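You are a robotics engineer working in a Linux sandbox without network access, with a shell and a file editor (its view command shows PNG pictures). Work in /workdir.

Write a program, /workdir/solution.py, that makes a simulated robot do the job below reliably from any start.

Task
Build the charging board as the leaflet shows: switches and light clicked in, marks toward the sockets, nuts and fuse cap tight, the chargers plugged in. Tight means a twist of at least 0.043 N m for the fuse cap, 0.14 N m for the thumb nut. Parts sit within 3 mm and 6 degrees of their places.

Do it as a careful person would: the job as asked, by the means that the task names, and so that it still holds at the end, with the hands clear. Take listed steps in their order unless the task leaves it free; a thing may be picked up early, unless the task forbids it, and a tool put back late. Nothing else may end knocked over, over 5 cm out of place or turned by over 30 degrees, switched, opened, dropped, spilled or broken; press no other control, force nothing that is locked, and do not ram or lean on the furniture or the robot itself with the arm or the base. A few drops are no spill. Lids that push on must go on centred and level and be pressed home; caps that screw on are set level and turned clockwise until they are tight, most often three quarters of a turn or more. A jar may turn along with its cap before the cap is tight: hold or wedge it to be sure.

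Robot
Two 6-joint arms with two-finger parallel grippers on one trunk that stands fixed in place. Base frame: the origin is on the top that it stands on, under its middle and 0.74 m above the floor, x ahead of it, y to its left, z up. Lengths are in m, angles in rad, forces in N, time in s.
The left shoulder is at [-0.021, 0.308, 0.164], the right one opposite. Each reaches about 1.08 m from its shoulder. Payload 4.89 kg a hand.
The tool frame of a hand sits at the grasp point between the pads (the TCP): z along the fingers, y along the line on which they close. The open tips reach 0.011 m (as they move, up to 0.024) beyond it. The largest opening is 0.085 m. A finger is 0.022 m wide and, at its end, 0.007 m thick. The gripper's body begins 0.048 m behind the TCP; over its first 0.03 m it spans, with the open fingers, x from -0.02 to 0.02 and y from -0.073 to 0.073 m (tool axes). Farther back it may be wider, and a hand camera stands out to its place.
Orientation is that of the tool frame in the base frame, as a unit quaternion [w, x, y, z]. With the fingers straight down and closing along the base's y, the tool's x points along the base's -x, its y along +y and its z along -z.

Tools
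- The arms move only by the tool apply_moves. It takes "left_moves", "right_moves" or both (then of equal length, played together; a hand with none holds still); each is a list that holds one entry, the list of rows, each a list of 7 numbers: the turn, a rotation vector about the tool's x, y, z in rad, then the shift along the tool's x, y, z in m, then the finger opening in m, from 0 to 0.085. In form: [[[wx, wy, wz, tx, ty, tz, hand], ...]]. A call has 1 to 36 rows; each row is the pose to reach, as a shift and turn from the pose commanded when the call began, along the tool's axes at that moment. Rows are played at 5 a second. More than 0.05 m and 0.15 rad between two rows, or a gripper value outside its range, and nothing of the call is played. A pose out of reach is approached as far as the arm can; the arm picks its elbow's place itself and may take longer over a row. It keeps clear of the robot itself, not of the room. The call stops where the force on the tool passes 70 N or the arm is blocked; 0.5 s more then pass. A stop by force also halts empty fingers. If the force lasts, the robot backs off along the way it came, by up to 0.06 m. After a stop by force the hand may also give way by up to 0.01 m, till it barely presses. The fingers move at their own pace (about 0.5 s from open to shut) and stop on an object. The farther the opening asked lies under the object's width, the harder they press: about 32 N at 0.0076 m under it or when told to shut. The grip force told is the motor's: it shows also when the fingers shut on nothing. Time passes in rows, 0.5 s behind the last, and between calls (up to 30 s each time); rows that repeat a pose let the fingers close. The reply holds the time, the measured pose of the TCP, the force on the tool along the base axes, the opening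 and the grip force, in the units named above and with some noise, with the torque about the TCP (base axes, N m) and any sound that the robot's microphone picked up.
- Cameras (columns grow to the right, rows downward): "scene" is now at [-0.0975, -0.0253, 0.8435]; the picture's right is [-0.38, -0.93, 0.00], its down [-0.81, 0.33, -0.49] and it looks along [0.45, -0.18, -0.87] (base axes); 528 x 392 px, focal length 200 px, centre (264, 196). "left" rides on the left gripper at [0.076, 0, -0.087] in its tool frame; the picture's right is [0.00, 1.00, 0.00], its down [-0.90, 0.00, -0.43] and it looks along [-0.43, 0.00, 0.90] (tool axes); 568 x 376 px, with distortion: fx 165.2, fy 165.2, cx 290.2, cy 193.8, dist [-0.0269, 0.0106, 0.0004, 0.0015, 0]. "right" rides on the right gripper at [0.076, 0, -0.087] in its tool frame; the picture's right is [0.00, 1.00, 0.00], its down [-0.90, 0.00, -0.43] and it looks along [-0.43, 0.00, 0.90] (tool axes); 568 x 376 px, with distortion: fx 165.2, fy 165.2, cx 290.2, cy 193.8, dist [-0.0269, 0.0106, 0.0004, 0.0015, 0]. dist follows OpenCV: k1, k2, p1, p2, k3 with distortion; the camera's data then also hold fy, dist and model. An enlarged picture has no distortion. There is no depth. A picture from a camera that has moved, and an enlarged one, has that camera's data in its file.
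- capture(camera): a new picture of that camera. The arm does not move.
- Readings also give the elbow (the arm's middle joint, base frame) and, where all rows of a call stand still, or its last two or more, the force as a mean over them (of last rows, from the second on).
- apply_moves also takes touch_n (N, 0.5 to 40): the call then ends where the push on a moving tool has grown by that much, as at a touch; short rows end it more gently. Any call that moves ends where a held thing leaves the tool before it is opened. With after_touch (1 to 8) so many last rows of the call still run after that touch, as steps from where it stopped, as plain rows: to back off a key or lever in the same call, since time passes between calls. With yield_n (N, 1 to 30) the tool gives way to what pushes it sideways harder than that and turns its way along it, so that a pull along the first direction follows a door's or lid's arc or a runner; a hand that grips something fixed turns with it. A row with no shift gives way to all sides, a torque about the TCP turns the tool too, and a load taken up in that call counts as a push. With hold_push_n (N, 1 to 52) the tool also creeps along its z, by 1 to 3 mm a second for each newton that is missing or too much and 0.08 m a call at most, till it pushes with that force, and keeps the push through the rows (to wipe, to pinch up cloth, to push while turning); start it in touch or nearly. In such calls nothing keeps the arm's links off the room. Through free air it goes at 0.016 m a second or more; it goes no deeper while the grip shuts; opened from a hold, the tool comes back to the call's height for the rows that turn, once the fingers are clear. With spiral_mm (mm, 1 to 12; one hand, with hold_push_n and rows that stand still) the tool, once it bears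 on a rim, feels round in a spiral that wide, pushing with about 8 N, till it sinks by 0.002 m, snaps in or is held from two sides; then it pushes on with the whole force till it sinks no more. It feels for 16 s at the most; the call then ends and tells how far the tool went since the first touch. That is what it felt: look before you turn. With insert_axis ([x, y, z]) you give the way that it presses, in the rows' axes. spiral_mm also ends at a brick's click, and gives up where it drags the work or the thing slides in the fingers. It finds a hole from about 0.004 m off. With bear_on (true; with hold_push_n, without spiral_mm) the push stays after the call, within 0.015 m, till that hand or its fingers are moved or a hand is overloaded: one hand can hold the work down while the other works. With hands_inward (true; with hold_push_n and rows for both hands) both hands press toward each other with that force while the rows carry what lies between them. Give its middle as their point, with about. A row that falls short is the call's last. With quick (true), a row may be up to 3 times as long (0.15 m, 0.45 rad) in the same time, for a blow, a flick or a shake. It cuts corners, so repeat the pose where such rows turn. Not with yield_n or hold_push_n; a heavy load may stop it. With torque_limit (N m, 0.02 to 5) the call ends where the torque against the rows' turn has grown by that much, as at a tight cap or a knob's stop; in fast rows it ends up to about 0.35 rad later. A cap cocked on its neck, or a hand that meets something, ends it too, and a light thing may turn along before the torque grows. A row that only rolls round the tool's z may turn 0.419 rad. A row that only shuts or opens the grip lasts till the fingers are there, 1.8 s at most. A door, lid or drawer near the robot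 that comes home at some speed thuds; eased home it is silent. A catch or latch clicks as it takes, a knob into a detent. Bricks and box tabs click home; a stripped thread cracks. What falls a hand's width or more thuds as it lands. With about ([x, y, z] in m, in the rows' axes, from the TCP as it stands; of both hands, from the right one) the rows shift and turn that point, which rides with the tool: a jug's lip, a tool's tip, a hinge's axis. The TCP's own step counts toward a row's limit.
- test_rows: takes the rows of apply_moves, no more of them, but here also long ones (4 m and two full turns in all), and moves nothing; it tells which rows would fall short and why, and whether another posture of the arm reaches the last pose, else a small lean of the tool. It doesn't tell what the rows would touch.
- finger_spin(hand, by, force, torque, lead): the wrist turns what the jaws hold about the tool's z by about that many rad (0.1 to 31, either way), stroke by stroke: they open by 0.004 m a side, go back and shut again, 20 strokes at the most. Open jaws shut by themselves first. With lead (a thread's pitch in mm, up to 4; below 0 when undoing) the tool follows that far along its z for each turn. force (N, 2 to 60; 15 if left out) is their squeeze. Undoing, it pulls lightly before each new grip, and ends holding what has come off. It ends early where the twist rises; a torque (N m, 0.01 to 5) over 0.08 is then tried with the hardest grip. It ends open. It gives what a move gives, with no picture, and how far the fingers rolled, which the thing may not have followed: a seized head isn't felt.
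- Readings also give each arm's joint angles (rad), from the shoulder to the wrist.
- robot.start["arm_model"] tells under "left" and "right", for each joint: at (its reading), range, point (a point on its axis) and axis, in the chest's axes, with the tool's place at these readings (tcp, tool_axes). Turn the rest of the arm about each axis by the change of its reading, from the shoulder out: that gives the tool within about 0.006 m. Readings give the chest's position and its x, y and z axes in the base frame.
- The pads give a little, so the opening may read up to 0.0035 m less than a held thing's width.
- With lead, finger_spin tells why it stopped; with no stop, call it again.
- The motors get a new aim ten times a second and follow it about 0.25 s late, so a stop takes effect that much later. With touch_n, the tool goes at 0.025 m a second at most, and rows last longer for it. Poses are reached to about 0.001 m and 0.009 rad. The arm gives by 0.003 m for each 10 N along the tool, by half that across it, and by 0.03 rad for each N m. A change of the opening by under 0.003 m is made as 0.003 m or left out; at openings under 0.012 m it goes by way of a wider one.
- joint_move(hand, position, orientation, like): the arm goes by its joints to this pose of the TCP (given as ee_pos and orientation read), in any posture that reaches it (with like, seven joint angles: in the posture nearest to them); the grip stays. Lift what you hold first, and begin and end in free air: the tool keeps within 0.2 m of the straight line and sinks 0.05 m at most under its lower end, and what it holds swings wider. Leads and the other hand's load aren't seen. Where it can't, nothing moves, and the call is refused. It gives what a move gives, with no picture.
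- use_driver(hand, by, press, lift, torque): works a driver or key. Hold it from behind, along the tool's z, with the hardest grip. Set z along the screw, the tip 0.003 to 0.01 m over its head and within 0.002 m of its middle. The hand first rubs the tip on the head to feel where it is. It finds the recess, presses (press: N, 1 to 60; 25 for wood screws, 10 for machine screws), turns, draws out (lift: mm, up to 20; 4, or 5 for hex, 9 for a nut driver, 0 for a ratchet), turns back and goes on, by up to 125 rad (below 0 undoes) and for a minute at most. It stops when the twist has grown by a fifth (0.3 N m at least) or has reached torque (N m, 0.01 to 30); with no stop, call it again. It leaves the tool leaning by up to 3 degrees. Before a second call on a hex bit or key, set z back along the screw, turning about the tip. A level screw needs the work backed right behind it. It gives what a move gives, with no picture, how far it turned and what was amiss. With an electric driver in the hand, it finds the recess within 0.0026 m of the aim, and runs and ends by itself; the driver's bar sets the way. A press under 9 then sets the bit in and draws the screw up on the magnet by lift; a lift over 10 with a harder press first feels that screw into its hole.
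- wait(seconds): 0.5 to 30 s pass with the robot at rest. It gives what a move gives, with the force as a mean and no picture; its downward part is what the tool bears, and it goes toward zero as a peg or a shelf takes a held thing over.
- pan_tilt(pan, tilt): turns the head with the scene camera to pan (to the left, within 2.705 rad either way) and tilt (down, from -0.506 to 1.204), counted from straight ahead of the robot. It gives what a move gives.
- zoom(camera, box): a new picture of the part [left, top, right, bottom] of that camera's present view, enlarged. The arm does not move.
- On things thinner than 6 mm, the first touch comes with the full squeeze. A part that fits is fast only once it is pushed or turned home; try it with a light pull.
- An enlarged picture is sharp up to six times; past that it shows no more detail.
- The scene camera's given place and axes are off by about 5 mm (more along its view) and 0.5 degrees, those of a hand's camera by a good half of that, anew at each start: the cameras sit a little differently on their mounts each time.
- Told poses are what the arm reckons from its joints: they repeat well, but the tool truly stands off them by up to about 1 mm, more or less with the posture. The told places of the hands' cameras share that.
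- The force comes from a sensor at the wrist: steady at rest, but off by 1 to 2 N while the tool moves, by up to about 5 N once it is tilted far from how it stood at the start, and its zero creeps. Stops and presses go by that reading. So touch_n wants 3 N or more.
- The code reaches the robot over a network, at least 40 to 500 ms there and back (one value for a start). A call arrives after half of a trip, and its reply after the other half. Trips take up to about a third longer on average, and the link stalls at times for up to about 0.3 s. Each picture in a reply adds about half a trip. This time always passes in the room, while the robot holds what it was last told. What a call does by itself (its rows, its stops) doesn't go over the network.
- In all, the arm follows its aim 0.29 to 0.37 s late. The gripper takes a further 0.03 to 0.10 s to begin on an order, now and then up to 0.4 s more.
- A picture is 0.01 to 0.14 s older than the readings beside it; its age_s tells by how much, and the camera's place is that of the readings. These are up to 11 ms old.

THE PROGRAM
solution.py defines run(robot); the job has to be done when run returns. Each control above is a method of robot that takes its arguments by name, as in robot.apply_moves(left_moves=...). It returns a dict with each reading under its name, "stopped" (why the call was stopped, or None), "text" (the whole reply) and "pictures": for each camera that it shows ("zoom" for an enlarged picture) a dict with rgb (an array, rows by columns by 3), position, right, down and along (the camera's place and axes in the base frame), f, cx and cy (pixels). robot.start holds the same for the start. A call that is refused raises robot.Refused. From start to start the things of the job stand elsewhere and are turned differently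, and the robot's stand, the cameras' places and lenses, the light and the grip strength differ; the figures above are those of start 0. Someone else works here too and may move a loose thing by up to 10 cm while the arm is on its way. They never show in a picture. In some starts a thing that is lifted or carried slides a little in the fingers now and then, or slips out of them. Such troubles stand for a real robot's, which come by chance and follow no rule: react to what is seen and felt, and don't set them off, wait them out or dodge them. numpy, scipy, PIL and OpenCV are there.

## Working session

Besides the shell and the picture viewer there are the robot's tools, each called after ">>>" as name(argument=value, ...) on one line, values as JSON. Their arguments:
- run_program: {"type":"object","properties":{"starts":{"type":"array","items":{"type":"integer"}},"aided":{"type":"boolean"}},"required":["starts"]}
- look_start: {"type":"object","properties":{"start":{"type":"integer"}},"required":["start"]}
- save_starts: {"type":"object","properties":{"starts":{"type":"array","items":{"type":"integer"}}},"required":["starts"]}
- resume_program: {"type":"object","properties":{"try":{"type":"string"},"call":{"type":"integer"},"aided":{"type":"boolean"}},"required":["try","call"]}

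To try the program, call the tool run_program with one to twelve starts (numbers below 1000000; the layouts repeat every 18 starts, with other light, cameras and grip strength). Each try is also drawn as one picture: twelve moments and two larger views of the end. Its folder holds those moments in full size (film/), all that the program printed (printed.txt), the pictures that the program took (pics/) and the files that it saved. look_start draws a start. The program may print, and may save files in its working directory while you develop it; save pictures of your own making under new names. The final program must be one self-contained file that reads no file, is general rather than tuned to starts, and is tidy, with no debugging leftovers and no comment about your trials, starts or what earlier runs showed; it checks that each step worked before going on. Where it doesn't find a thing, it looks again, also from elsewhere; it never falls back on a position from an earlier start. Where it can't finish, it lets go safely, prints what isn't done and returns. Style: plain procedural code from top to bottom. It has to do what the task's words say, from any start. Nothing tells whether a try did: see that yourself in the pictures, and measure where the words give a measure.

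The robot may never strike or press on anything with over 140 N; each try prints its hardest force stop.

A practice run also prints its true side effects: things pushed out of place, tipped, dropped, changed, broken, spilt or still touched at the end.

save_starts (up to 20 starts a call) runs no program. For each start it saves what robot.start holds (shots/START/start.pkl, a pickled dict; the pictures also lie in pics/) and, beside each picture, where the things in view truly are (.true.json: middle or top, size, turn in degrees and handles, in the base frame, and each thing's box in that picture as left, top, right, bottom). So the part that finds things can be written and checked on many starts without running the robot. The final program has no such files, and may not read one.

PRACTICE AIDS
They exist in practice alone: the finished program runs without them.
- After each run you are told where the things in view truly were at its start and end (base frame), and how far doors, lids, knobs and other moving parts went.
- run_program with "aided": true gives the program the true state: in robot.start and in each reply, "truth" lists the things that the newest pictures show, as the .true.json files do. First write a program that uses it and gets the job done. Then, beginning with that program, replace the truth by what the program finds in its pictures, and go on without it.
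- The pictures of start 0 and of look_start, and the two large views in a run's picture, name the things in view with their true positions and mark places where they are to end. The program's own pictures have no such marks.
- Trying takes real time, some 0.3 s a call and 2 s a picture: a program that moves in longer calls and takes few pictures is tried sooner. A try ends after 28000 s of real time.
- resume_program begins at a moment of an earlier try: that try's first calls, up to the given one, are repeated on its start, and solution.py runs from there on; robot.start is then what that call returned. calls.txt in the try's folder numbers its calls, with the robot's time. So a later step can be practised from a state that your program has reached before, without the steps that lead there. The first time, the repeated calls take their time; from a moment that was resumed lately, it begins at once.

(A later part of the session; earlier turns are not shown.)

>>> run_program(starts=[100,101,102,103])

```text
start 100: the program ran to its end; ended at 1399 s after 593 calls; force stops 0; side effects: none; picture: runs/029_start100/film.png
truly, at the start (base frame, m): charging board base middle [0.365, -0.344, 0.026], turned -45.0 degrees; socket module middle [0.128, -0.2, 0.015], turned -46.0 degrees; socket module middle [0.258, -0.059, 0.015], turned -179.0 degrees; socket module middle [0.226, -0.173, 0.015], turned -46.0 degrees; socket module middle [0.134, 0.024, 0.015], turned 146.0 degrees; board cover middle [0.48, -0.199, 0.011], turned -37.0 degrees; fuse middle [0.538, -0.505, 0.017], turned -31.0 degrees; small switch middle [0.131, -0.284, 0.011], turned -26.0 degrees; small switch middle [0.171, -0.133, 0.011], turned 158.0 degrees; small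 switch middle [0.187, -0.374, 0.011], turned 71.0 degrees; small switch middle [0.016, -0.264, 0.011], turned 149.0 degrees; main switch middle [0.313, 0.052, 0.017], turned -54.0 degrees; pilot light middle [0.749, -0.561, 0.007], turned -92.0 degrees; thumb nut middle [0.389, -0.566, 0.009], turned -104.0 degrees; thumb nut middle [0.388, -0.653, 0.009], turned 59.0 degrees; fuse cap middle [0.223, -0.495, 0.01], turned -85.0 degrees
truly, at the end (base frame, m): charging board base middle [0.363, -0.344, 0.026], turned -45.0 degrees; socket module middle [0.386, -0.32, 0.033], turned -45.0 degrees; socket module middle [0.429, -0.362, 0.033], turned -45.0 degrees; socket module middle [0.343, -0.278, 0.033], turned -45.0 degrees; socket module middle [0.471, -0.404, 0.033], turned -45.0 degrees; board cover middle [0.363, -0.344, 0.047], turned -45.0 degrees; fuse middle [0.304, -0.239, 0.045], turned 4.0 degrees; small switch middle [0.336, -0.37, 0.035], turned -45.0 degrees; small switch middle [0.379, -0.412, 0.035], turned -45.0 degrees; small switch middle [0.293, -0.328, 0.035], turned -45.0 degrees; small switch middle [0.422, -0.454, 0.035], turned -44.0 degrees; main switch middle [0.256, -0.291, 0.035], turned -44.0 degrees; pilot light middle [0.219, -0.265, 0.035], turned -80.0 degrees; thumb nut middle [0.252, -0.229, 0.052], turned -96.0 degrees; thumb nut middle [0.473, -0.458, 0.052], turned 72.0 degrees; fuse cap middle [0.304, -0.239, 0.055], turned -44.0 degrees
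socket at (-60, 33) mm
  trouble: the socket is not where it was seen
socket at (0, 33) mm
socket at (60, 33) mm
socket at (120, 33) mm
main switch at (-112, -37) mm
small switch at (-60, -37) mm
small switch at (0, -37) mm
small switch at (60, -37) mm
small switch at (120, -37) mm
pilot light at (-157, -45) mm
cover at (0, 0) mm
thumb nut at (-159, 4) mm
thumb nut at (159, -4) mm
fuse at (-115, 33) mm
fuse cap at (-115, 33) mm
white charger at (-60, 33) mm
black charger at (0, 33) mm
black charger at (60, 33) mm
white charger at (120, 33) mm
the board is built

start 101: the program ran to its end; ended at 1450 s after 636 calls; force stops 0; side effects: none; picture: runs/029_start101/film.png
truly, at the start (base frame, m): charging board base middle [0.294, -0.273, 0.026], turned -45.0 degrees; socket module middle [0.163, -0.36, 0.015], turned -40.0 degrees; socket module middle [0.078, -0.279, 0.015], turned -48.0 degrees; socket module middle [0.169, -0.047, 0.015], turned 150.0 degrees; socket module middle [0.044, -0.167, 0.015], turned 30.0 degrees; board cover middle [0.454, -0.195, 0.011], turned -40.0 degrees; small switch middle [-0.059, -0.204, 0.011], turned -136.0 degrees; small switch middle [0.277, 0.093, 0.011], turned -154.0 degrees; small switch middle [0.072, -0.063, 0.011], turned 56.0 degrees; small switch middle [-0.035, 0.12, 0.011], turned -156.0 degrees; main switch middle [0.265, 0.016, 0.017], turned -37.0 degrees; pilot light middle [0.314, -0.437, 0.007], turned -69.0 degrees; thumb nut middle [0.279, -0.485, 0.009], turned -70.0 degrees; thumb nut middle [0.363, -0.492, 0.009], turned 121.0 degrees; fuse cap middle [0.413, -0.477, 0.01], turned -133.0 degrees; phone charger middle [0.744, -0.318, 0.021], turned -150.0 degrees
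truly, at the end (base frame, m): charging board base middle [0.293, -0.275, 0.026], turned -45.0 degrees; socket module middle [0.273, -0.208, 0.033], turned -45.0 degrees; socket module middle [0.358, -0.293, 0.033], turned -45.0 degrees; socket module middle [0.401, -0.336, 0.033], turned -45.0 degrees; board cover middle [0.292, -0.275, 0.047], turned -45.0 degrees; small switch middle [0.224, -0.258, 0.035], turned -45.0 degrees; small switch middle [0.266, -0.3, 0.035], turned -45.0 degrees; small switch middle [0.351, -0.385, 0.035], turned -45.0 degrees; small switch middle [0.309, -0.343, 0.035], turned -44.0 degrees; main switch middle [0.187, -0.222, 0.035], turned -44.0 degrees; pilot light middle [0.149, -0.195, 0.036], turned -60.0 degrees; thumb nut middle [0.182, -0.159, 0.052], turned 60.0 degrees; thumb nut middle [0.402, -0.389, 0.052], turned 129.0 degrees; fuse cap middle [0.234, -0.17, 0.055], turned -68.0 degrees; phone charger middle [0.401, -0.336, 0.054], turned -44.0 degrees; phone charger middle [0.316, -0.251, 0.054], turned -44.0 degrees
socket at (-60, 33) mm
socket at (0, 33) mm
socket at (60, 33) mm
socket at (120, 33) mm
main switch at (-112, -37) mm
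small switch at (-60, -37) mm
small switch at (0, -37) mm
small switch at (60, -37) mm
small switch at (120, -37) mm
pilot light at (-157, -45) mm
cover at (0, 0) mm
thumb nut at (-159, 4) mm
thumb nut at (159, -4) mm
fuse at (-115, 33) mm
fuse cap at (-115, 33) mm
white charger at (-60, 33) mm
black charger at (0, 33) mm
black charger at (60, 33) mm
white charger at (120, 33) mm
the board is built

start 102: the program ran to its end; ended at 1681 s after 605 calls; force stops 0; side effects: none; picture: runs/029_start102/film.png
truly, at the start (base frame, m): charging board base middle [0.219, -0.186, 0.026], turned -43.0 degrees; socket module middle [-0.013, 0.134, 0.015], turned -17.0 degrees; socket module middle [0.002, -0.22, 0.015], turned 37.0 degrees; socket module middle [0.088, 0.254, 0.015], turned -24.0 degrees; socket module middle [0.121, 0.046, 0.015], turned -16.0 degrees; board cover middle [0.341, -0.084, 0.011], turned -45.0 degrees; fuse middle [0.266, -0.402, 0.017], turned -61.0 degrees; small switch middle [-0.098, 0.101, 0.011], turned -160.0 degrees; small switch middle [0.105, -0.289, 0.011], turned -110.0 degrees; small switch middle [0.235, 0.201, 0.011], turned 53.0 degrees; small switch middle [-0.134, -0.198, 0.011], turned 138.0 degrees; main switch middle [0.188, 0.122, 0.017], turned 52.0 degrees; pilot light middle [0.332, -0.434, 0.007], turned -116.0 degrees; thumb nut middle [0.189, -0.332, 0.009], turned 73.0 degrees; thumb nut middle [0.48, -0.293, 0.009], turned -163.0 degrees; fuse cap middle [0.544, -0.245, 0.01], turned 16.0 degrees
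truly, at the end (base frame, m): charging board base middle [0.219, -0.186, 0.026], turned -43.0 degrees; socket module middle [0.328, -0.244, 0.033], turned -43.0 degrees; socket module middle [0.241, -0.162, 0.033], turned -43.0 degrees; board cover middle [0.217, -0.186, 0.047], turned -43.0 degrees; fuse middle [0.157, -0.083, 0.045], turned -64.0 degrees; small switch middle [0.28, -0.295, 0.035], turned -43.0 degrees; small switch middle [0.149, -0.171, 0.035], turned -43.0 degrees; small switch middle [0.236, -0.254, 0.035], turned -43.0 degrees; small switch middle [0.193, -0.213, 0.035], turned -43.0 degrees; main switch middle [0.111, -0.136, 0.035], turned -43.0 degrees; pilot light middle [0.073, -0.111, 0.035], turned -41.0 degrees; thumb nut middle [0.105, -0.074, 0.052], turned 85.0 degrees; thumb nut middle [0.331, -0.298, 0.052], turned 177.0 degrees; fuse cap middle [0.157, -0.083, 0.055], turned -9.0 degrees; phone charger middle [0.328, -0.244, 0.054], turned -43.0 degrees; phone charger middle [0.285, -0.203, 0.054], turned -43.0 degrees
socket at (-60, 33) mm
socket at (0, 33) mm
socket at (60, 33) mm
socket at (120, 33) mm
main switch at (-112, -37) mm
small switch at (-60, -37) mm
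small switch at (0, -37) mm
small switch at (60, -37) mm
small switch at (120, -37) mm
pilot light at (-157, -45) mm
cover at (0, 0) mm
thumb nut at (-159, 4) mm
thumb nut at (159, -4) mm
fuse at (-115, 33) mm
fuse cap at (-115, 33) mm
white charger at (-60, 33) mm
black charger at (0, 33) mm
black charger at (60, 33) mm
white charger at (120, 33) mm
the board is built

start 103: the program ran to its end; ended at 1399 s after 576 calls; force stops 0; side effects: none; picture: runs/029_start103/film.png
truly, at the start (base frame, m): charging board base middle [0.365, -0.344, 0.026], turned -45.0 degrees; socket module middle [0.263, 0.026, 0.015], turned -99.0 degrees; socket module middle [0.08, -0.227, 0.015], turned -7.0 degrees; socket module middle [0.208, -0.145, 0.015], turned -91.0 degrees; socket module middle [0.196, -0.365, 0.015], turned 47.0 degrees; board cover middle [0.482, -0.225, 0.011], turned -45.0 degrees; fuse middle [0.554, -0.517, 0.017], turned -53.0 degrees; small switch middle [0.267, -0.097, 0.011], turned 164.0 degrees; small switch middle [0.209, -0.043, 0.011], turned 49.0 degrees; small switch middle [0.125, -0.115, 0.011], turned 41.0 degrees; small switch middle [0.357, -0.045, 0.011], turned -56.0 degrees; main switch middle [0.089, -0.038, 0.017], turned 0.0 degrees; pilot light middle [0.337, -0.496, 0.007], turned 93.0 degrees; thumb nut middle [0.695, -0.289, 0.009], turned -18.0 degrees; thumb nut middle [0.517, -0.565, 0.009], turned 175.0 degrees; fuse cap middle [0.303, -0.545, 0.01], turned 44.0 degrees
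truly, at the end (base frame, m): charging board base middle [0.363, -0.345, 0.026], turned -45.0 degrees; socket module middle [0.472, -0.405, 0.033], turned -45.0 degrees; socket module middle [0.429, -0.363, 0.033], turned -45.0 degrees; socket module middle [0.386, -0.32, 0.033], turned -45.0 degrees; socket module middle [0.344, -0.278, 0.033], turned -45.0 degrees; board cover middle [0.363, -0.343, 0.047], turned -45.0 degrees; fuse middle [0.305, -0.24, 0.045], turned -51.0 degrees; small switch middle [0.294, -0.328, 0.035], turned -44.0 degrees; small switch middle [0.422, -0.455, 0.035], turned -46.0 degrees; small switch middle [0.379, -0.412, 0.035], turned -45.0 degrees; small switch middle [0.337, -0.37, 0.035], turned -45.0 degrees; main switch middle [0.257, -0.291, 0.035], turned -45.0 degrees; pilot light middle [0.22, -0.265, 0.035], turned 152.0 degrees; thumb nut middle [0.472, -0.459, 0.052], turned -71.0 degrees; thumb nut middle [0.253, -0.229, 0.052], turned -150.0 degrees; fuse cap middle [0.304, -0.239, 0.055], turned 108.0 degrees
socket at (-60, 33) mm
socket at (0, 33) mm
socket at (60, 33) mm
socket at (120, 33) mm
main switch at (-112, -37) mm
small switch at (-60, -37) mm
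small switch at (0, -37) mm
small switch at (60, -37) mm
small switch at (120, -37) mm
pilot light at (-157, -45) mm
cover at (0, 0) mm
thumb nut at (-159, 4) mm
thumb nut at (159, -4) mm
fuse at (-115, 33) mm
fuse cap at (-115, 33) mm
white charger at (-60, 33) mm
black charger at (0, 33) mm
black charger at (60, 33) mm
white charger at (120, 33) mm
the board is built
```

View /workdir/runs/029_start100/film.png

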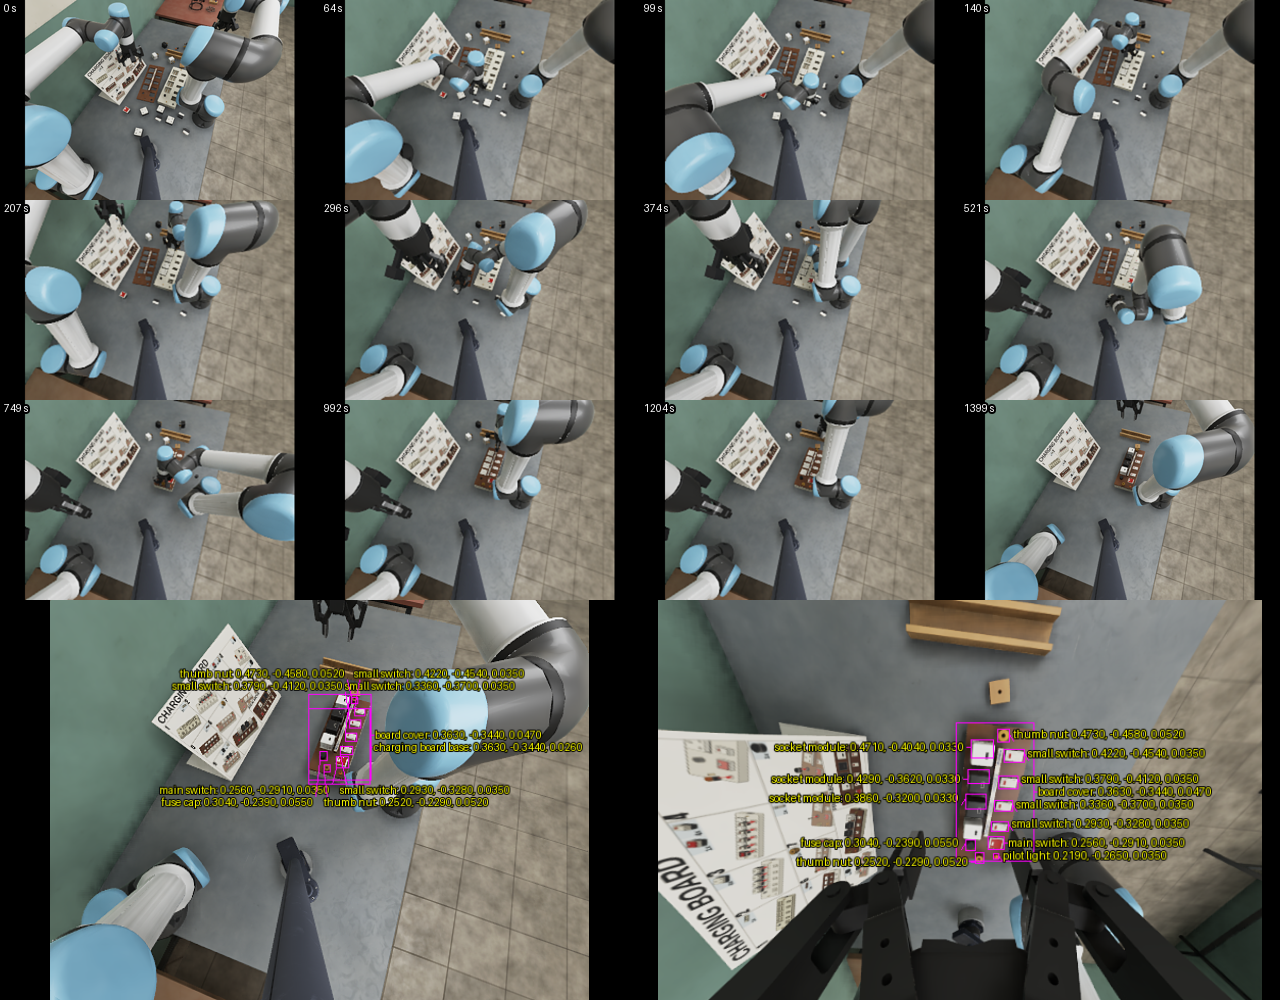

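View /workdir/runs/029_start101/film.png

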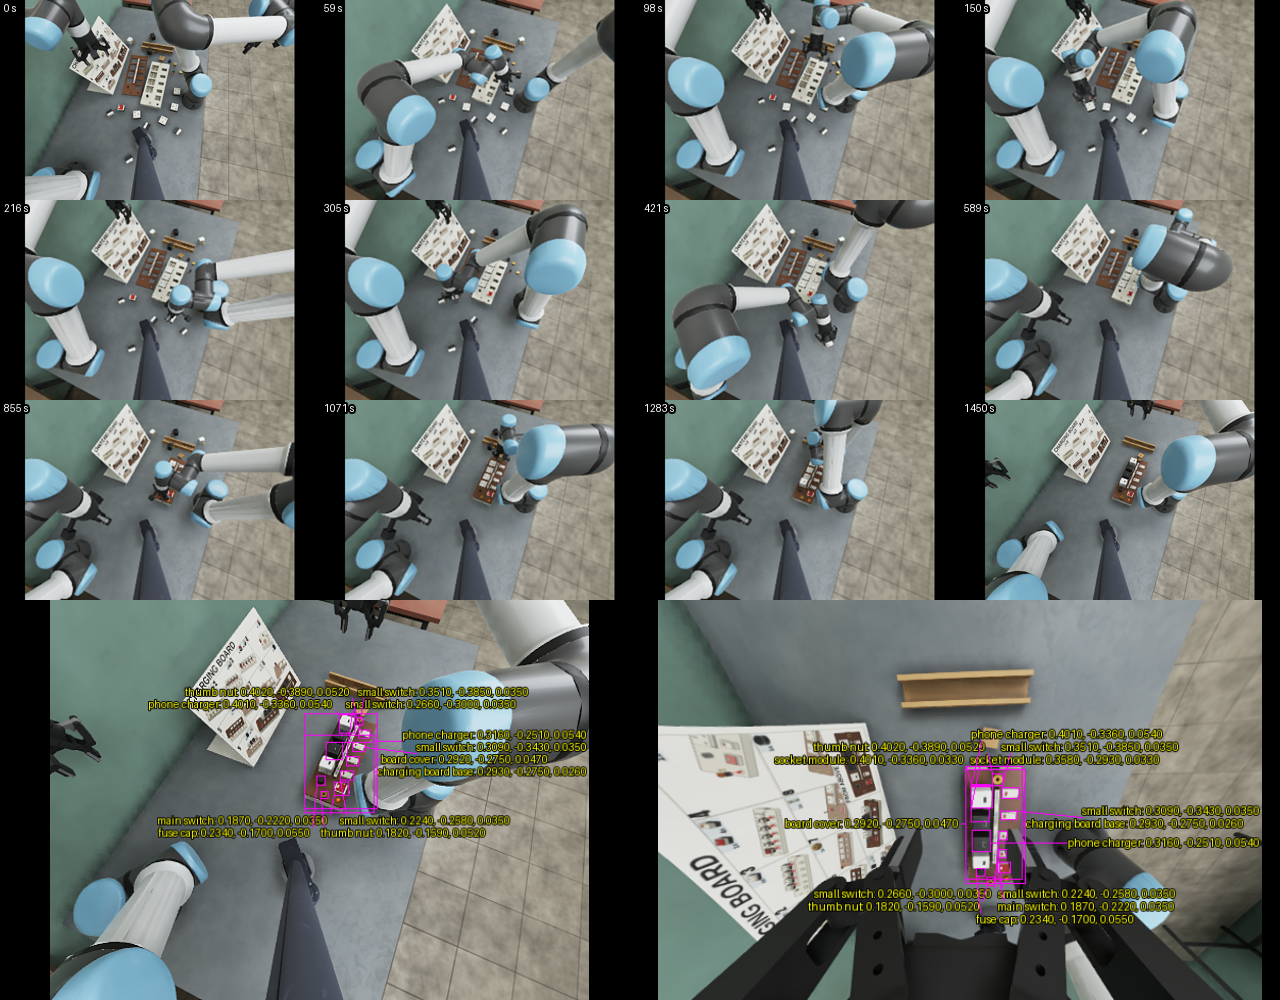

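View /workdir/runs/029_start102/film.png

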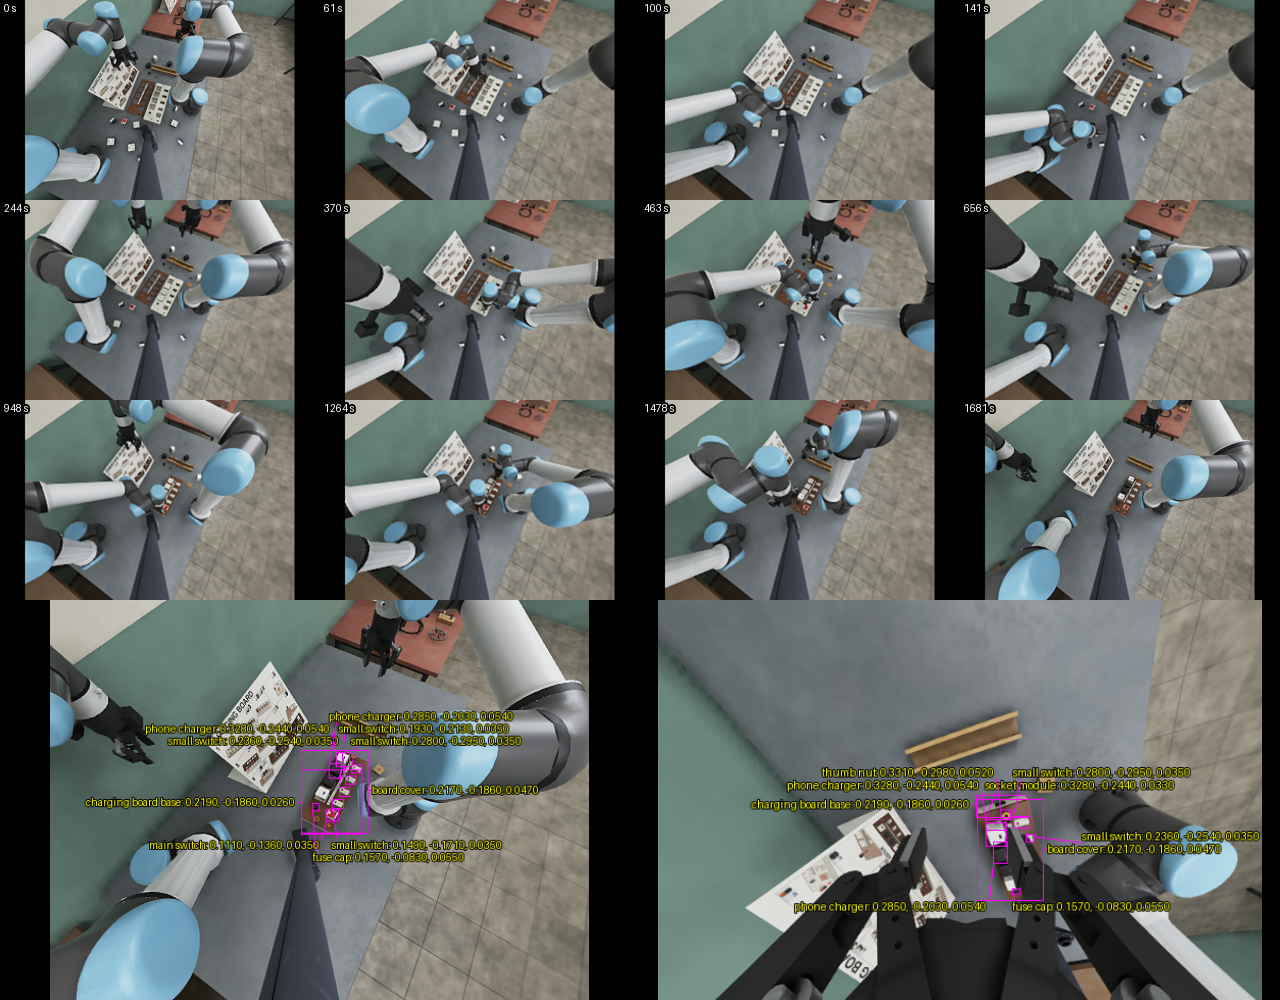

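View /workdir/runs/029_start103/film.png

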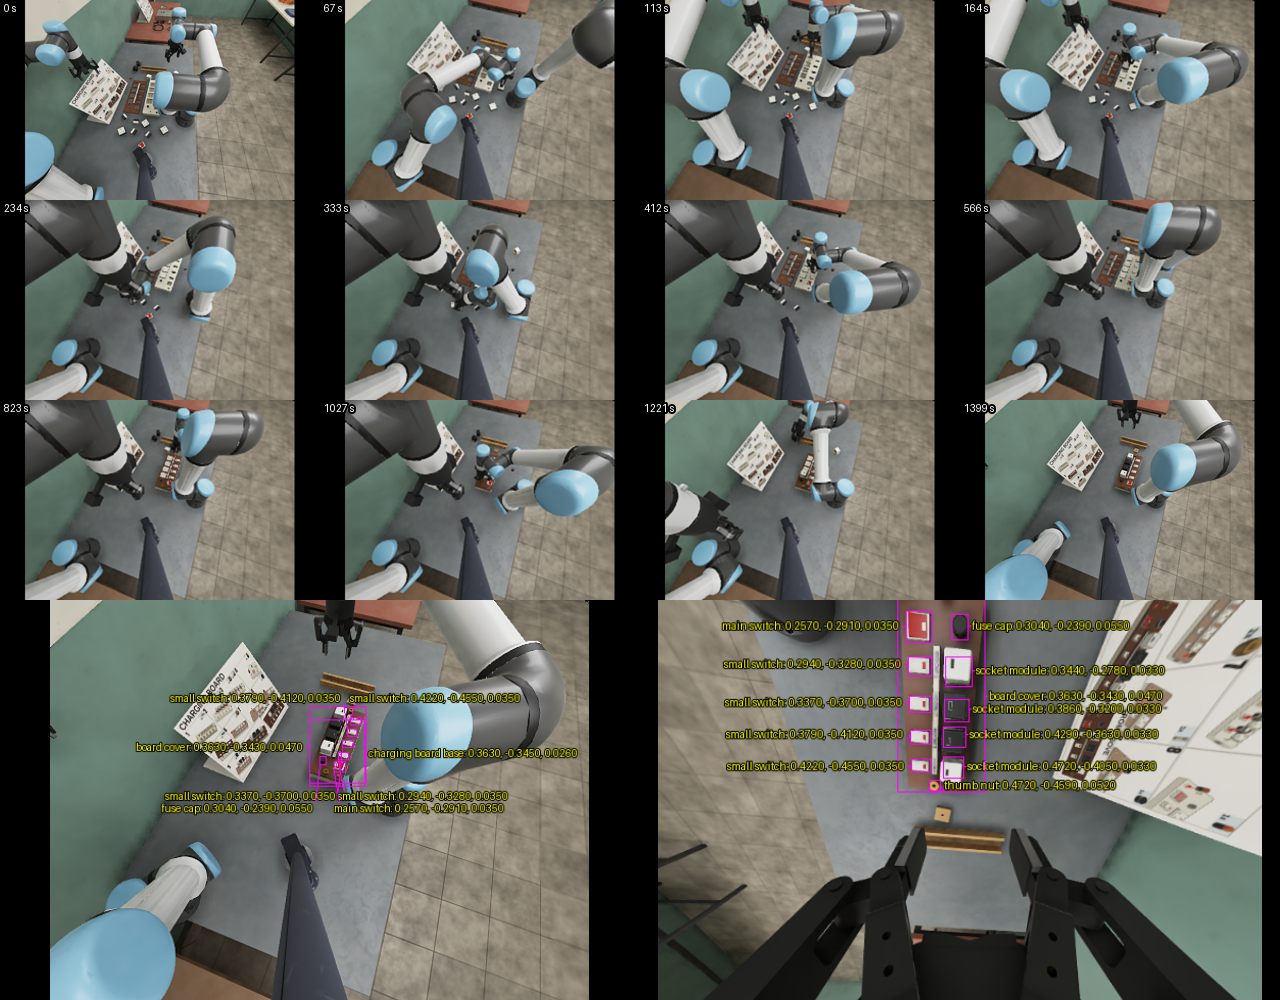

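```bash
cd /workdir; ls runs/029_start100 runs/029_start100/film; head -c 1500 runs/029_start100/calls.txt; tail -n 5 runs/029_start100/calls.txt | cut -c1-300
```

```text
runs/029_start100:
calls.txt
film
film.png
pics
printed.txt
solution.py

runs/029_start100/film:
00_0s.png
01_64s.png
02_99s.png
03_140s.png
04_207s.png
05_296s.png
06_374s.png
07_521s.png
08_749s.png
09_992s.png
10_1204s.png
11_1399s.png
1 1.4 s pan_tilt
2 1.6 s test_rows
3 4.7 s apply_moves
4 5.0 s test_rows
5 10.6 s apply_moves
6 10.8 s capture
7 11.2 s zoom
8 11.6 s zoom
9 11.9 s zoom
10 12.2 s zoom
11 12.6 s zoom
12 12.9 s zoom
13 43.1 s test_rows
14 46.3 s apply_moves
15 46.5 s zoom
16 46.8 s test_rows
17 50.5 s apply_moves
18 50.6 s zoom
19 51.0 s test_rows
20 53.8 s apply_moves
21 53.9 s zoom
22 54.3 s test_rows
23 56.9 s apply_moves
24 57.1 s zoom
25 58.7 s test_rows
26 63.5 s apply_moves
27 63.7 s zoom
28 64.8 s zoom
29 66.0 s test_rows
30 67.2 s apply_moves
31 67.4 s zoom
32 68.7 s test_rows
33 72.5 s apply_moves
34 74.4 s apply_moves
35 74.6 s zoom
36 74.9 s test_rows
37 78.0 s apply_moves
38 78.1 s zoom
39 81.0 s apply_moves
40 81.1 s zoom
41 83.5 s apply_moves
42 86.3 s apply_moves
43 88.0 s apply_moves
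44 89.4 s apply_moves
45 90.8 s apply_moves
46 91.0 s zoom
47 91.4 s test_rows
48 93.7 s apply_moves
49 93.8 s zoom
50 95.0 s test_rows
51 98.8 s apply_moves
52 100.7 s apply_moves
53 100.9 s zoom
54 101.3 s test_rows
55 104.9 s apply_moves
56 105.0 s zoom
57 107.9 s apply_moves
58 108.1 s zoom
59 110.4 s apply_moves
60 113.2 s apply_moves
61 115.1 s apply_moves
62 116.5 s apply_moves
63 117.9 s apply_moves
64 118.1 s zoom
65 118.6 s test_rows
66 123.2 s apply_moves
67 123.4 s zoom
68 124.7 s test_rows
69 128.5 s apply_moves
70 130.4 s apply_moves
71 130.5 s zoom
72 130.9 s test_rows
73 136.8 s apply_moves
74 136.9 s zoom
75 139.8 s apply_moves
76 140.0 s zoom
77 142.4 s apply_moves
78 145.2 s app589 1392.5 s zoom
590 1393.2 s test_rows
591 1396.2 s apply_moves
592 1396.5 s test_rows
593 1398.7 s apply_moves
```

```bash
cd /workdir; for s in 100 101 102 103; do ls runs/029_start$s/pics | grep png | tail -n 2; ls runs/029_start$s/pics | wc -l; done; cat tmp/mont.py; ls runs/029_start100/pics | grep png | head -30 | tr '\n' ' '
```

```text
637_zoom.png
643_zoom.png
312
681_zoom.png
687_zoom.png
328
649_zoom.png
655_zoom.png
304
620_zoom.png
626_zoom.png
304
import sys, numpy as np
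from PIL import Image
out=sys.argv[1]; n=int(sys.argv[2]); fs=sys.argv[3:]
ims=[Image.open(f).convert('RGB') for f in fs]
w=max(i.width for i in ims); h=max(i.height for i in ims)
M=Image.new('RGB',(w*n,h*((len(ims)+n-1)//n)))
for k,i in enumerate(ims): M.paste(i,((k%n)*w,(k//n)*h))
M.save(out)
000_left.png 000_right.png 000_scene.png 007_scene.png 008_zoom.png 009_zoom.png 010_zoom.png 011_zoom.png 012_zoom.png 013_zoom.png 017_zoom.png 021_zoom.png 024_zoom.png 028_zoom.png 032_zoom.png 033_zoom.png 036_zoom.png 042_zoom.png 045_zoom.png 048_zoom.png 055_zoom.png 059_zoom.png 064_zoom.png 068_zoom.png 070_zoom.png 078_zoom.png 082_zoom.png 087_zoom.png 090_zoom.png 093_zoom.png 
```

```bash
cd /workdir; f=""; for s in 100 101 102 103; do f="$f $(ls runs/029_start$s/pics/*.png | tail -n 1)"; done; python tmp/mont.py tmp/m.png 2 $f
```

```text
(no output)
```

View /workdir/tmp/m.png

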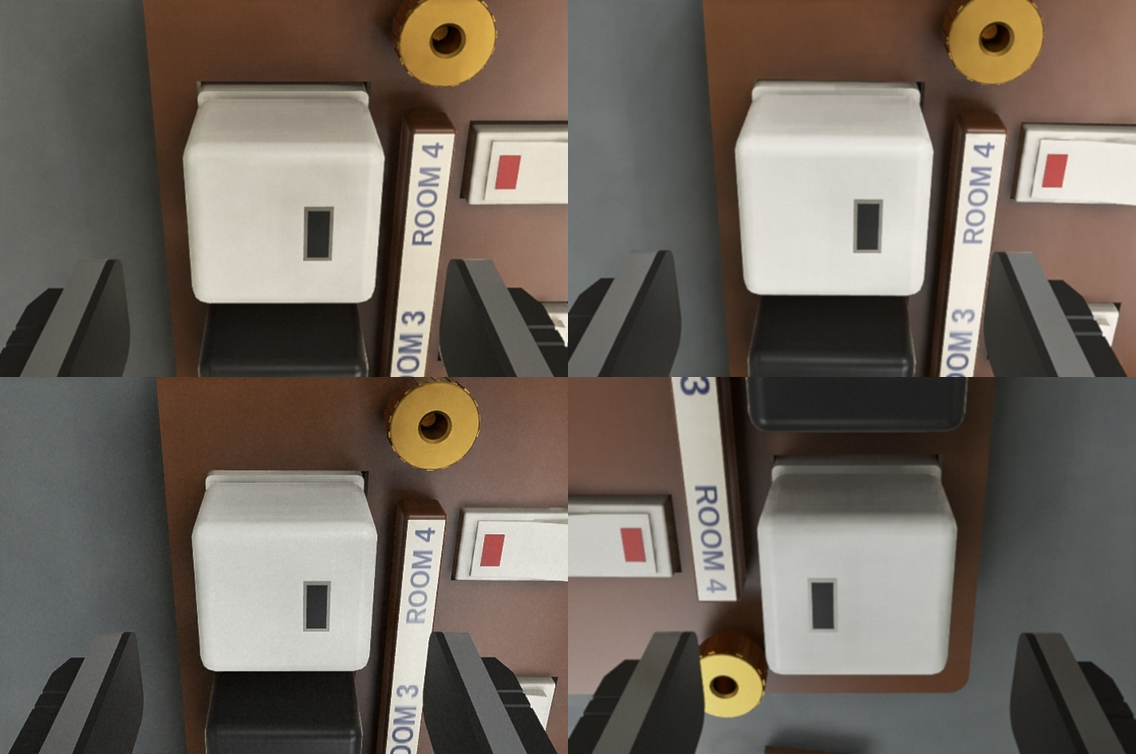

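>>> run_program(starts=[104,105,106,107])

```text
start 104: the program ran to its end; ended at 1392 s after 518 calls; force stops 0; side effects: none; picture: runs/030_start104/film.png
truly, at the start (base frame, m): charging board base middle [0.324, 0.475, 0.026], turned -57.0 degrees; socket module middle [0.421, 0.624, 0.015], turned -12.0 degrees; socket module middle [0.886, 0.461, 0.015], turned 24.0 degrees; socket module middle [0.73, 0.389, 0.015], turned -124.0 degrees; socket module middle [0.358, 0.736, 0.015], turned -139.0 degrees; board cover middle [0.471, 0.236, 0.011], turned -135.0 degrees; fuse middle [0.188, 0.187, 0.017], turned -166.0 degrees; small switch middle [0.587, 0.473, 0.011], turned 176.0 degrees; small switch middle [0.501, 0.508, 0.011], turned 24.0 degrees; small switch middle [0.673, 0.455, 0.011], turned 104.0 degrees; small switch middle [0.635, 0.396, 0.011], turned 125.0 degrees; main switch middle [0.801, 0.517, 0.017], turned -111.0 degrees; thumb nut middle [0.035, 0.087, 0.009], turned -71.0 degrees; thumb nut middle [0.289, 0.306, 0.009], turned -30.0 degrees; fuse cap middle [0.27, 0.101, 0.01], turned 165.0 degrees; phone charger middle [0.286, 0.217, 0.021], turned 70.0 degrees
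truly, at the end (base frame, m): charging board base middle [0.322, 0.474, 0.026], turned -57.0 degrees; socket module middle [0.317, 0.543, 0.033], turned -57.0 degrees; socket module middle [0.415, 0.393, 0.033], turned -57.0 degrees; socket module middle [0.382, 0.443, 0.033], turned -57.0 degrees; socket module middle [0.35, 0.493, 0.033], turned -57.0 degrees; board cover middle [0.322, 0.475, 0.047], turned -57.0 degrees; fuse middle [0.286, 0.589, 0.045], turned -80.0 degrees; small switch middle [0.291, 0.455, 0.035], turned -57.0 degrees; small switch middle [0.258, 0.505, 0.035], turned -57.0 degrees; small switch middle [0.356, 0.354, 0.035], turned -56.0 degrees; small switch middle [0.324, 0.404, 0.035], turned -57.0 degrees; main switch middle [0.23, 0.548, 0.035], turned -57.0 degrees; thumb nut middle [0.405, 0.339, 0.052], turned -4.0 degrees; thumb nut middle [0.238, 0.61, 0.052], turned -30.0 degrees; fuse cap middle [0.287, 0.589, 0.055], turned -101.0 degrees; phone charger middle [0.317, 0.543, 0.054], turned -57.0 degrees
socket at (-60, 33) mm
socket at (0, 33) mm
socket at (60, 33) mm
socket at (120, 33) mm
  trouble: the left arm did not arrive: stopped in row 7 (left hand): the held thing left the tool; the commanded pose is now the measured one
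main switch at (-112, -37) mm
small switch at (-60, -37) mm
small switch at (0, -37) mm
small switch at (60, -37) mm
small switch at (120, -37) mm
pilot light at (-157, -45) mm
cover at (0, 0) mm
thumb nut at (-159, 4) mm
thumb nut at (159, -4) mm
fuse at (-115, 33) mm
fuse cap at (-115, 33) mm
white charger at (-60, 33) mm
black charger at (0, 33) mm
black charger at (60, 33) mm
white charger at (120, 33) mm
the board is built

start 105: the program ran to its end; ended at 1310 s after 547 calls; force stops 0; side effects: none; picture: runs/030_start105/film.png
truly, at the start (base frame, m): charging board base middle [0.344, -0.317, 0.026], turned -44.0 degrees; socket module middle [0.128, -0.135, 0.015], turned -141.0 degrees; socket module middle [0.223, -0.452, 0.015], turned -90.0 degrees; socket module middle [0.248, 0.018, 0.015], turned 138.0 degrees; socket module middle [0.102, -0.225, 0.015], turned -131.0 degrees; board cover middle [0.533, -0.191, 0.011], turned 140.0 degrees; fuse middle [0.61, -0.44, 0.017], turned -34.0 degrees; small switch middle [0.351, -0.063, 0.011], turned -101.0 degrees; small switch middle [0.152, 0.101, 0.011], turned 12.0 degrees; small switch middle [0.198, -0.064, 0.011], turned -146.0 degrees; small switch middle [0.342, 0.044, 0.011], turned 111.0 degrees; main switch middle [0.097, 0.029, 0.017], turned -84.0 degrees; pilot light middle [0.483, -0.55, 0.007], turned 117.0 degrees; thumb nut middle [0.303, -0.427, 0.009], turned -121.0 degrees; thumb nut middle [0.715, -0.383, 0.009], turned 19.0 degrees; fuse cap middle [0.297, -0.513, 0.01], turned 5.0 degrees
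truly, at the end (base frame, m): charging board base middle [0.345, -0.315, 0.026], turned -44.0 degrees; socket module middle [0.324, -0.249, 0.033], turned -44.0 degrees; socket module middle [0.454, -0.374, 0.033], turned -44.0 degrees; socket module middle [0.367, -0.29, 0.033], turned -44.0 degrees; board cover middle [0.344, -0.314, 0.047], turned -44.0 degrees; fuse middle [0.284, -0.211, 0.045], turned -4.0 degrees; small switch middle [0.275, -0.3, 0.035], turned -44.0 degrees; small switch middle [0.405, -0.424, 0.035], turned -44.0 degrees; small switch middle [0.318, -0.341, 0.035], turned -44.0 degrees; small switch middle [0.362, -0.383, 0.035], turned -44.0 degrees; main switch middle [0.237, -0.264, 0.035], turned -44.0 degrees; pilot light middle [0.199, -0.238, 0.035], turned -140.0 degrees; thumb nut middle [0.232, -0.201, 0.052], turned -141.0 degrees; thumb nut middle [0.456, -0.427, 0.052], turned 0.0 degrees; fuse cap middle [0.284, -0.211, 0.055], turned 65.0 degrees; phone charger middle [0.454, -0.374, 0.054], turned -44.0 degrees
socket at (-60, 33) mm
socket at (0, 33) mm
socket at (60, 33) mm
socket at (120, 33) mm
main switch at (-112, -37) mm
small switch at (-60, -37) mm
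small switch at (0, -37) mm
small switch at (60, -37) mm
small switch at (120, -37) mm
pilot light at (-157, -45) mm
cover at (0, 0) mm
thumb nut at (-159, 4) mm
thumb nut at (159, -4) mm
fuse at (-115, 33) mm
fuse cap at (-115, 33) mm
white charger at (-60, 33) mm
black charger at (0, 33) mm
black charger at (60, 33) mm
white charger at (120, 33) mm
the board is built

start 106: the program ran to its end; ended at 1395 s after 580 calls; force stops 0; side effects: none; picture: runs/030_start106/film.png
truly, at the start (base frame, m): charging board base middle [0.363, 0.342, 0.026], turned -135.0 degrees; socket module middle [0.196, 0.425, 0.015], turned -12.0 degrees; socket module middle [0.306, 0.535, 0.015], turned -51.0 degrees; socket module middle [0.549, 0.482, 0.015], turned 37.0 degrees; socket module middle [0.77, 0.512, 0.015], turned 169.0 degrees; board cover middle [0.485, 0.226, 0.011], turned -140.0 degrees; small switch middle [0.526, 0.563, 0.011], turned -10.0 degrees; small switch middle [0.393, 0.591, 0.011], turned -169.0 degrees; small switch middle [0.653, 0.378, 0.011], turned -146.0 degrees; small switch middle [0.446, 0.635, 0.011], turned 179.0 degrees; main switch middle [0.641, 0.49, 0.017], turned -174.0 degrees; pilot light middle [0.465, 0.021, 0.007], turned 40.0 degrees; thumb nut middle [0.338, -0.014, 0.009], turned -140.0 degrees; fuse cap middle [0.256, 0.123, 0.01], turned 16.0 degrees; phone charger middle [0.184, -0.106, 0.021], turned 74.0 degrees; phone charger middle [0.135, -0.011, 0.021], turned 128.0 degrees
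truly, at the end (base frame, m): charging board base middle [0.363, 0.342, 0.026], turned -135.0 degrees; socket module middle [0.43, 0.362, 0.033], turned -135.0 degrees; socket module middle [0.388, 0.32, 0.033], turned -135.0 degrees; socket module middle [0.345, 0.277, 0.033], turned -135.0 degrees; socket module middle [0.302, 0.235, 0.033], turned -135.0 degrees; board cover middle [0.364, 0.343, 0.047], turned -135.0 degrees; small switch middle [0.338, 0.369, 0.035], turned -135.0 degrees; small switch middle [0.38, 0.412, 0.035], turned -135.0 degrees; small switch middle [0.253, 0.285, 0.035], turned -135.0 degrees; small switch middle [0.295, 0.327, 0.035], turned -135.0 degrees; main switch middle [0.417, 0.448, 0.035], turned -135.0 degrees; pilot light middle [0.444, 0.485, 0.036], turned -21.0 degrees; thumb nut middle [0.248, 0.234, 0.052], turned -129.0 degrees; thumb nut middle [0.48, 0.452, 0.052], turned -93.0 degrees; fuse cap middle [0.469, 0.4, 0.055], turned 79.0 degrees; phone charger middle [0.303, 0.235, 0.054], turned -135.0 degrees
socket at (-60, 33) mm
socket at (0, 33) mm
socket at (60, 33) mm
socket at (120, 33) mm
main switch at (-112, -37) mm
small switch at (-60, -37) mm
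small switch at (0, -37) mm
small switch at (60, -37) mm
small switch at (120, -37) mm
pilot light at (-157, -45) mm
cover at (0, 0) mm
thumb nut at (-159, 4) mm
thumb nut at (159, -4) mm
fuse at (-115, 33) mm
fuse cap at (-115, 33) mm
white charger at (-60, 33) mm
black charger at (0, 33) mm
black charger at (60, 33) mm
white charger at (120, 33) mm
the board is built

start 107: the program ran to its end; ended at 1518 s after 618 calls; force stops 0; side effects: none; picture: runs/030_start107/film.png
truly, at the start (base frame, m): charging board base middle [0.364, 0.334, 0.026], turned -134.0 degrees; socket module middle [0.258, 0.487, 0.015], turned -170.0 degrees; socket module middle [0.288, 0.648, 0.015], turned -143.0 degrees; socket module middle [0.711, 0.346, 0.015], turned 36.0 degrees; socket module middle [0.485, 0.561, 0.015], turned 111.0 degrees; board cover middle [0.486, 0.208, 0.011], turned -142.0 degrees; fuse middle [0.26, 0.096, 0.017], turned -108.0 degrees; small switch middle [0.393, 0.714, 0.011], turned 4.0 degrees; small switch middle [0.593, 0.421, 0.011], turned -133.0 degrees; small switch middle [0.664, 0.48, 0.011], turned -124.0 degrees; small switch middle [0.58, 0.597, 0.011], turned -128.0 degrees; main switch middle [0.81, 0.615, 0.017], turned -132.0 degrees; pilot light middle [0.018, 0.12, 0.007], turned -1.0 degrees; thumb nut middle [-0.001, 0.256, 0.009], turned -56.0 degrees; thumb nut middle [0.344, 0.027, 0.009], turned 51.0 degrees; fuse cap middle [0.064, 0.061, 0.01], turned -47.0 degrees
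truly, at the end (base frame, m): charging board base middle [0.36, 0.333, 0.026], turned -134.0 degrees; socket module middle [0.426, 0.354, 0.033], turned -134.0 degrees; socket module middle [0.343, 0.268, 0.033], turned -134.0 degrees; socket module middle [0.302, 0.224, 0.033], turned -133.0 degrees; socket module middle [0.385, 0.311, 0.033], turned -134.0 degrees; board cover middle [0.36, 0.333, 0.047], turned -134.0 degrees; small switch middle [0.251, 0.272, 0.035], turned -134.0 degrees; small switch middle [0.375, 0.403, 0.035], turned -134.0 degrees; small switch middle [0.334, 0.359, 0.035], turned -134.0 degrees; small switch middle [0.292, 0.316, 0.035], turned -134.0 degrees; main switch middle [0.411, 0.44, 0.035], turned -134.0 degrees; pilot light middle [0.436, 0.478, 0.036], turned -5.0 degrees; thumb nut middle [0.248, 0.221, 0.052], turned -105.0 degrees; thumb nut middle [0.473, 0.446, 0.052], turned 59.0 degrees; fuse cap middle [0.464, 0.394, 0.055], turned 8.0 degrees; phone charger middle [0.302, 0.224, 0.054], turned -134.0 degrees
socket at (-60, 33) mm
socket at (0, 33) mm
socket at (60, 33) mm
socket at (120, 33) mm
main switch at (-112, -37) mm
small switch at (-60, -37) mm
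small switch at (0, -37) mm
small switch at (60, -37) mm
small switch at (120, -37) mm
pilot light at (-157, -45) mm
cover at (0, 0) mm
thumb nut at (-159, 4) mm
thumb nut at (159, -4) mm
fuse at (-115, 33) mm
fuse cap at (-115, 33) mm
white charger at (-60, 33) mm
black charger at (0, 33) mm
black charger at (60, 33) mm
white charger at (120, 33) mm
the board is built
```

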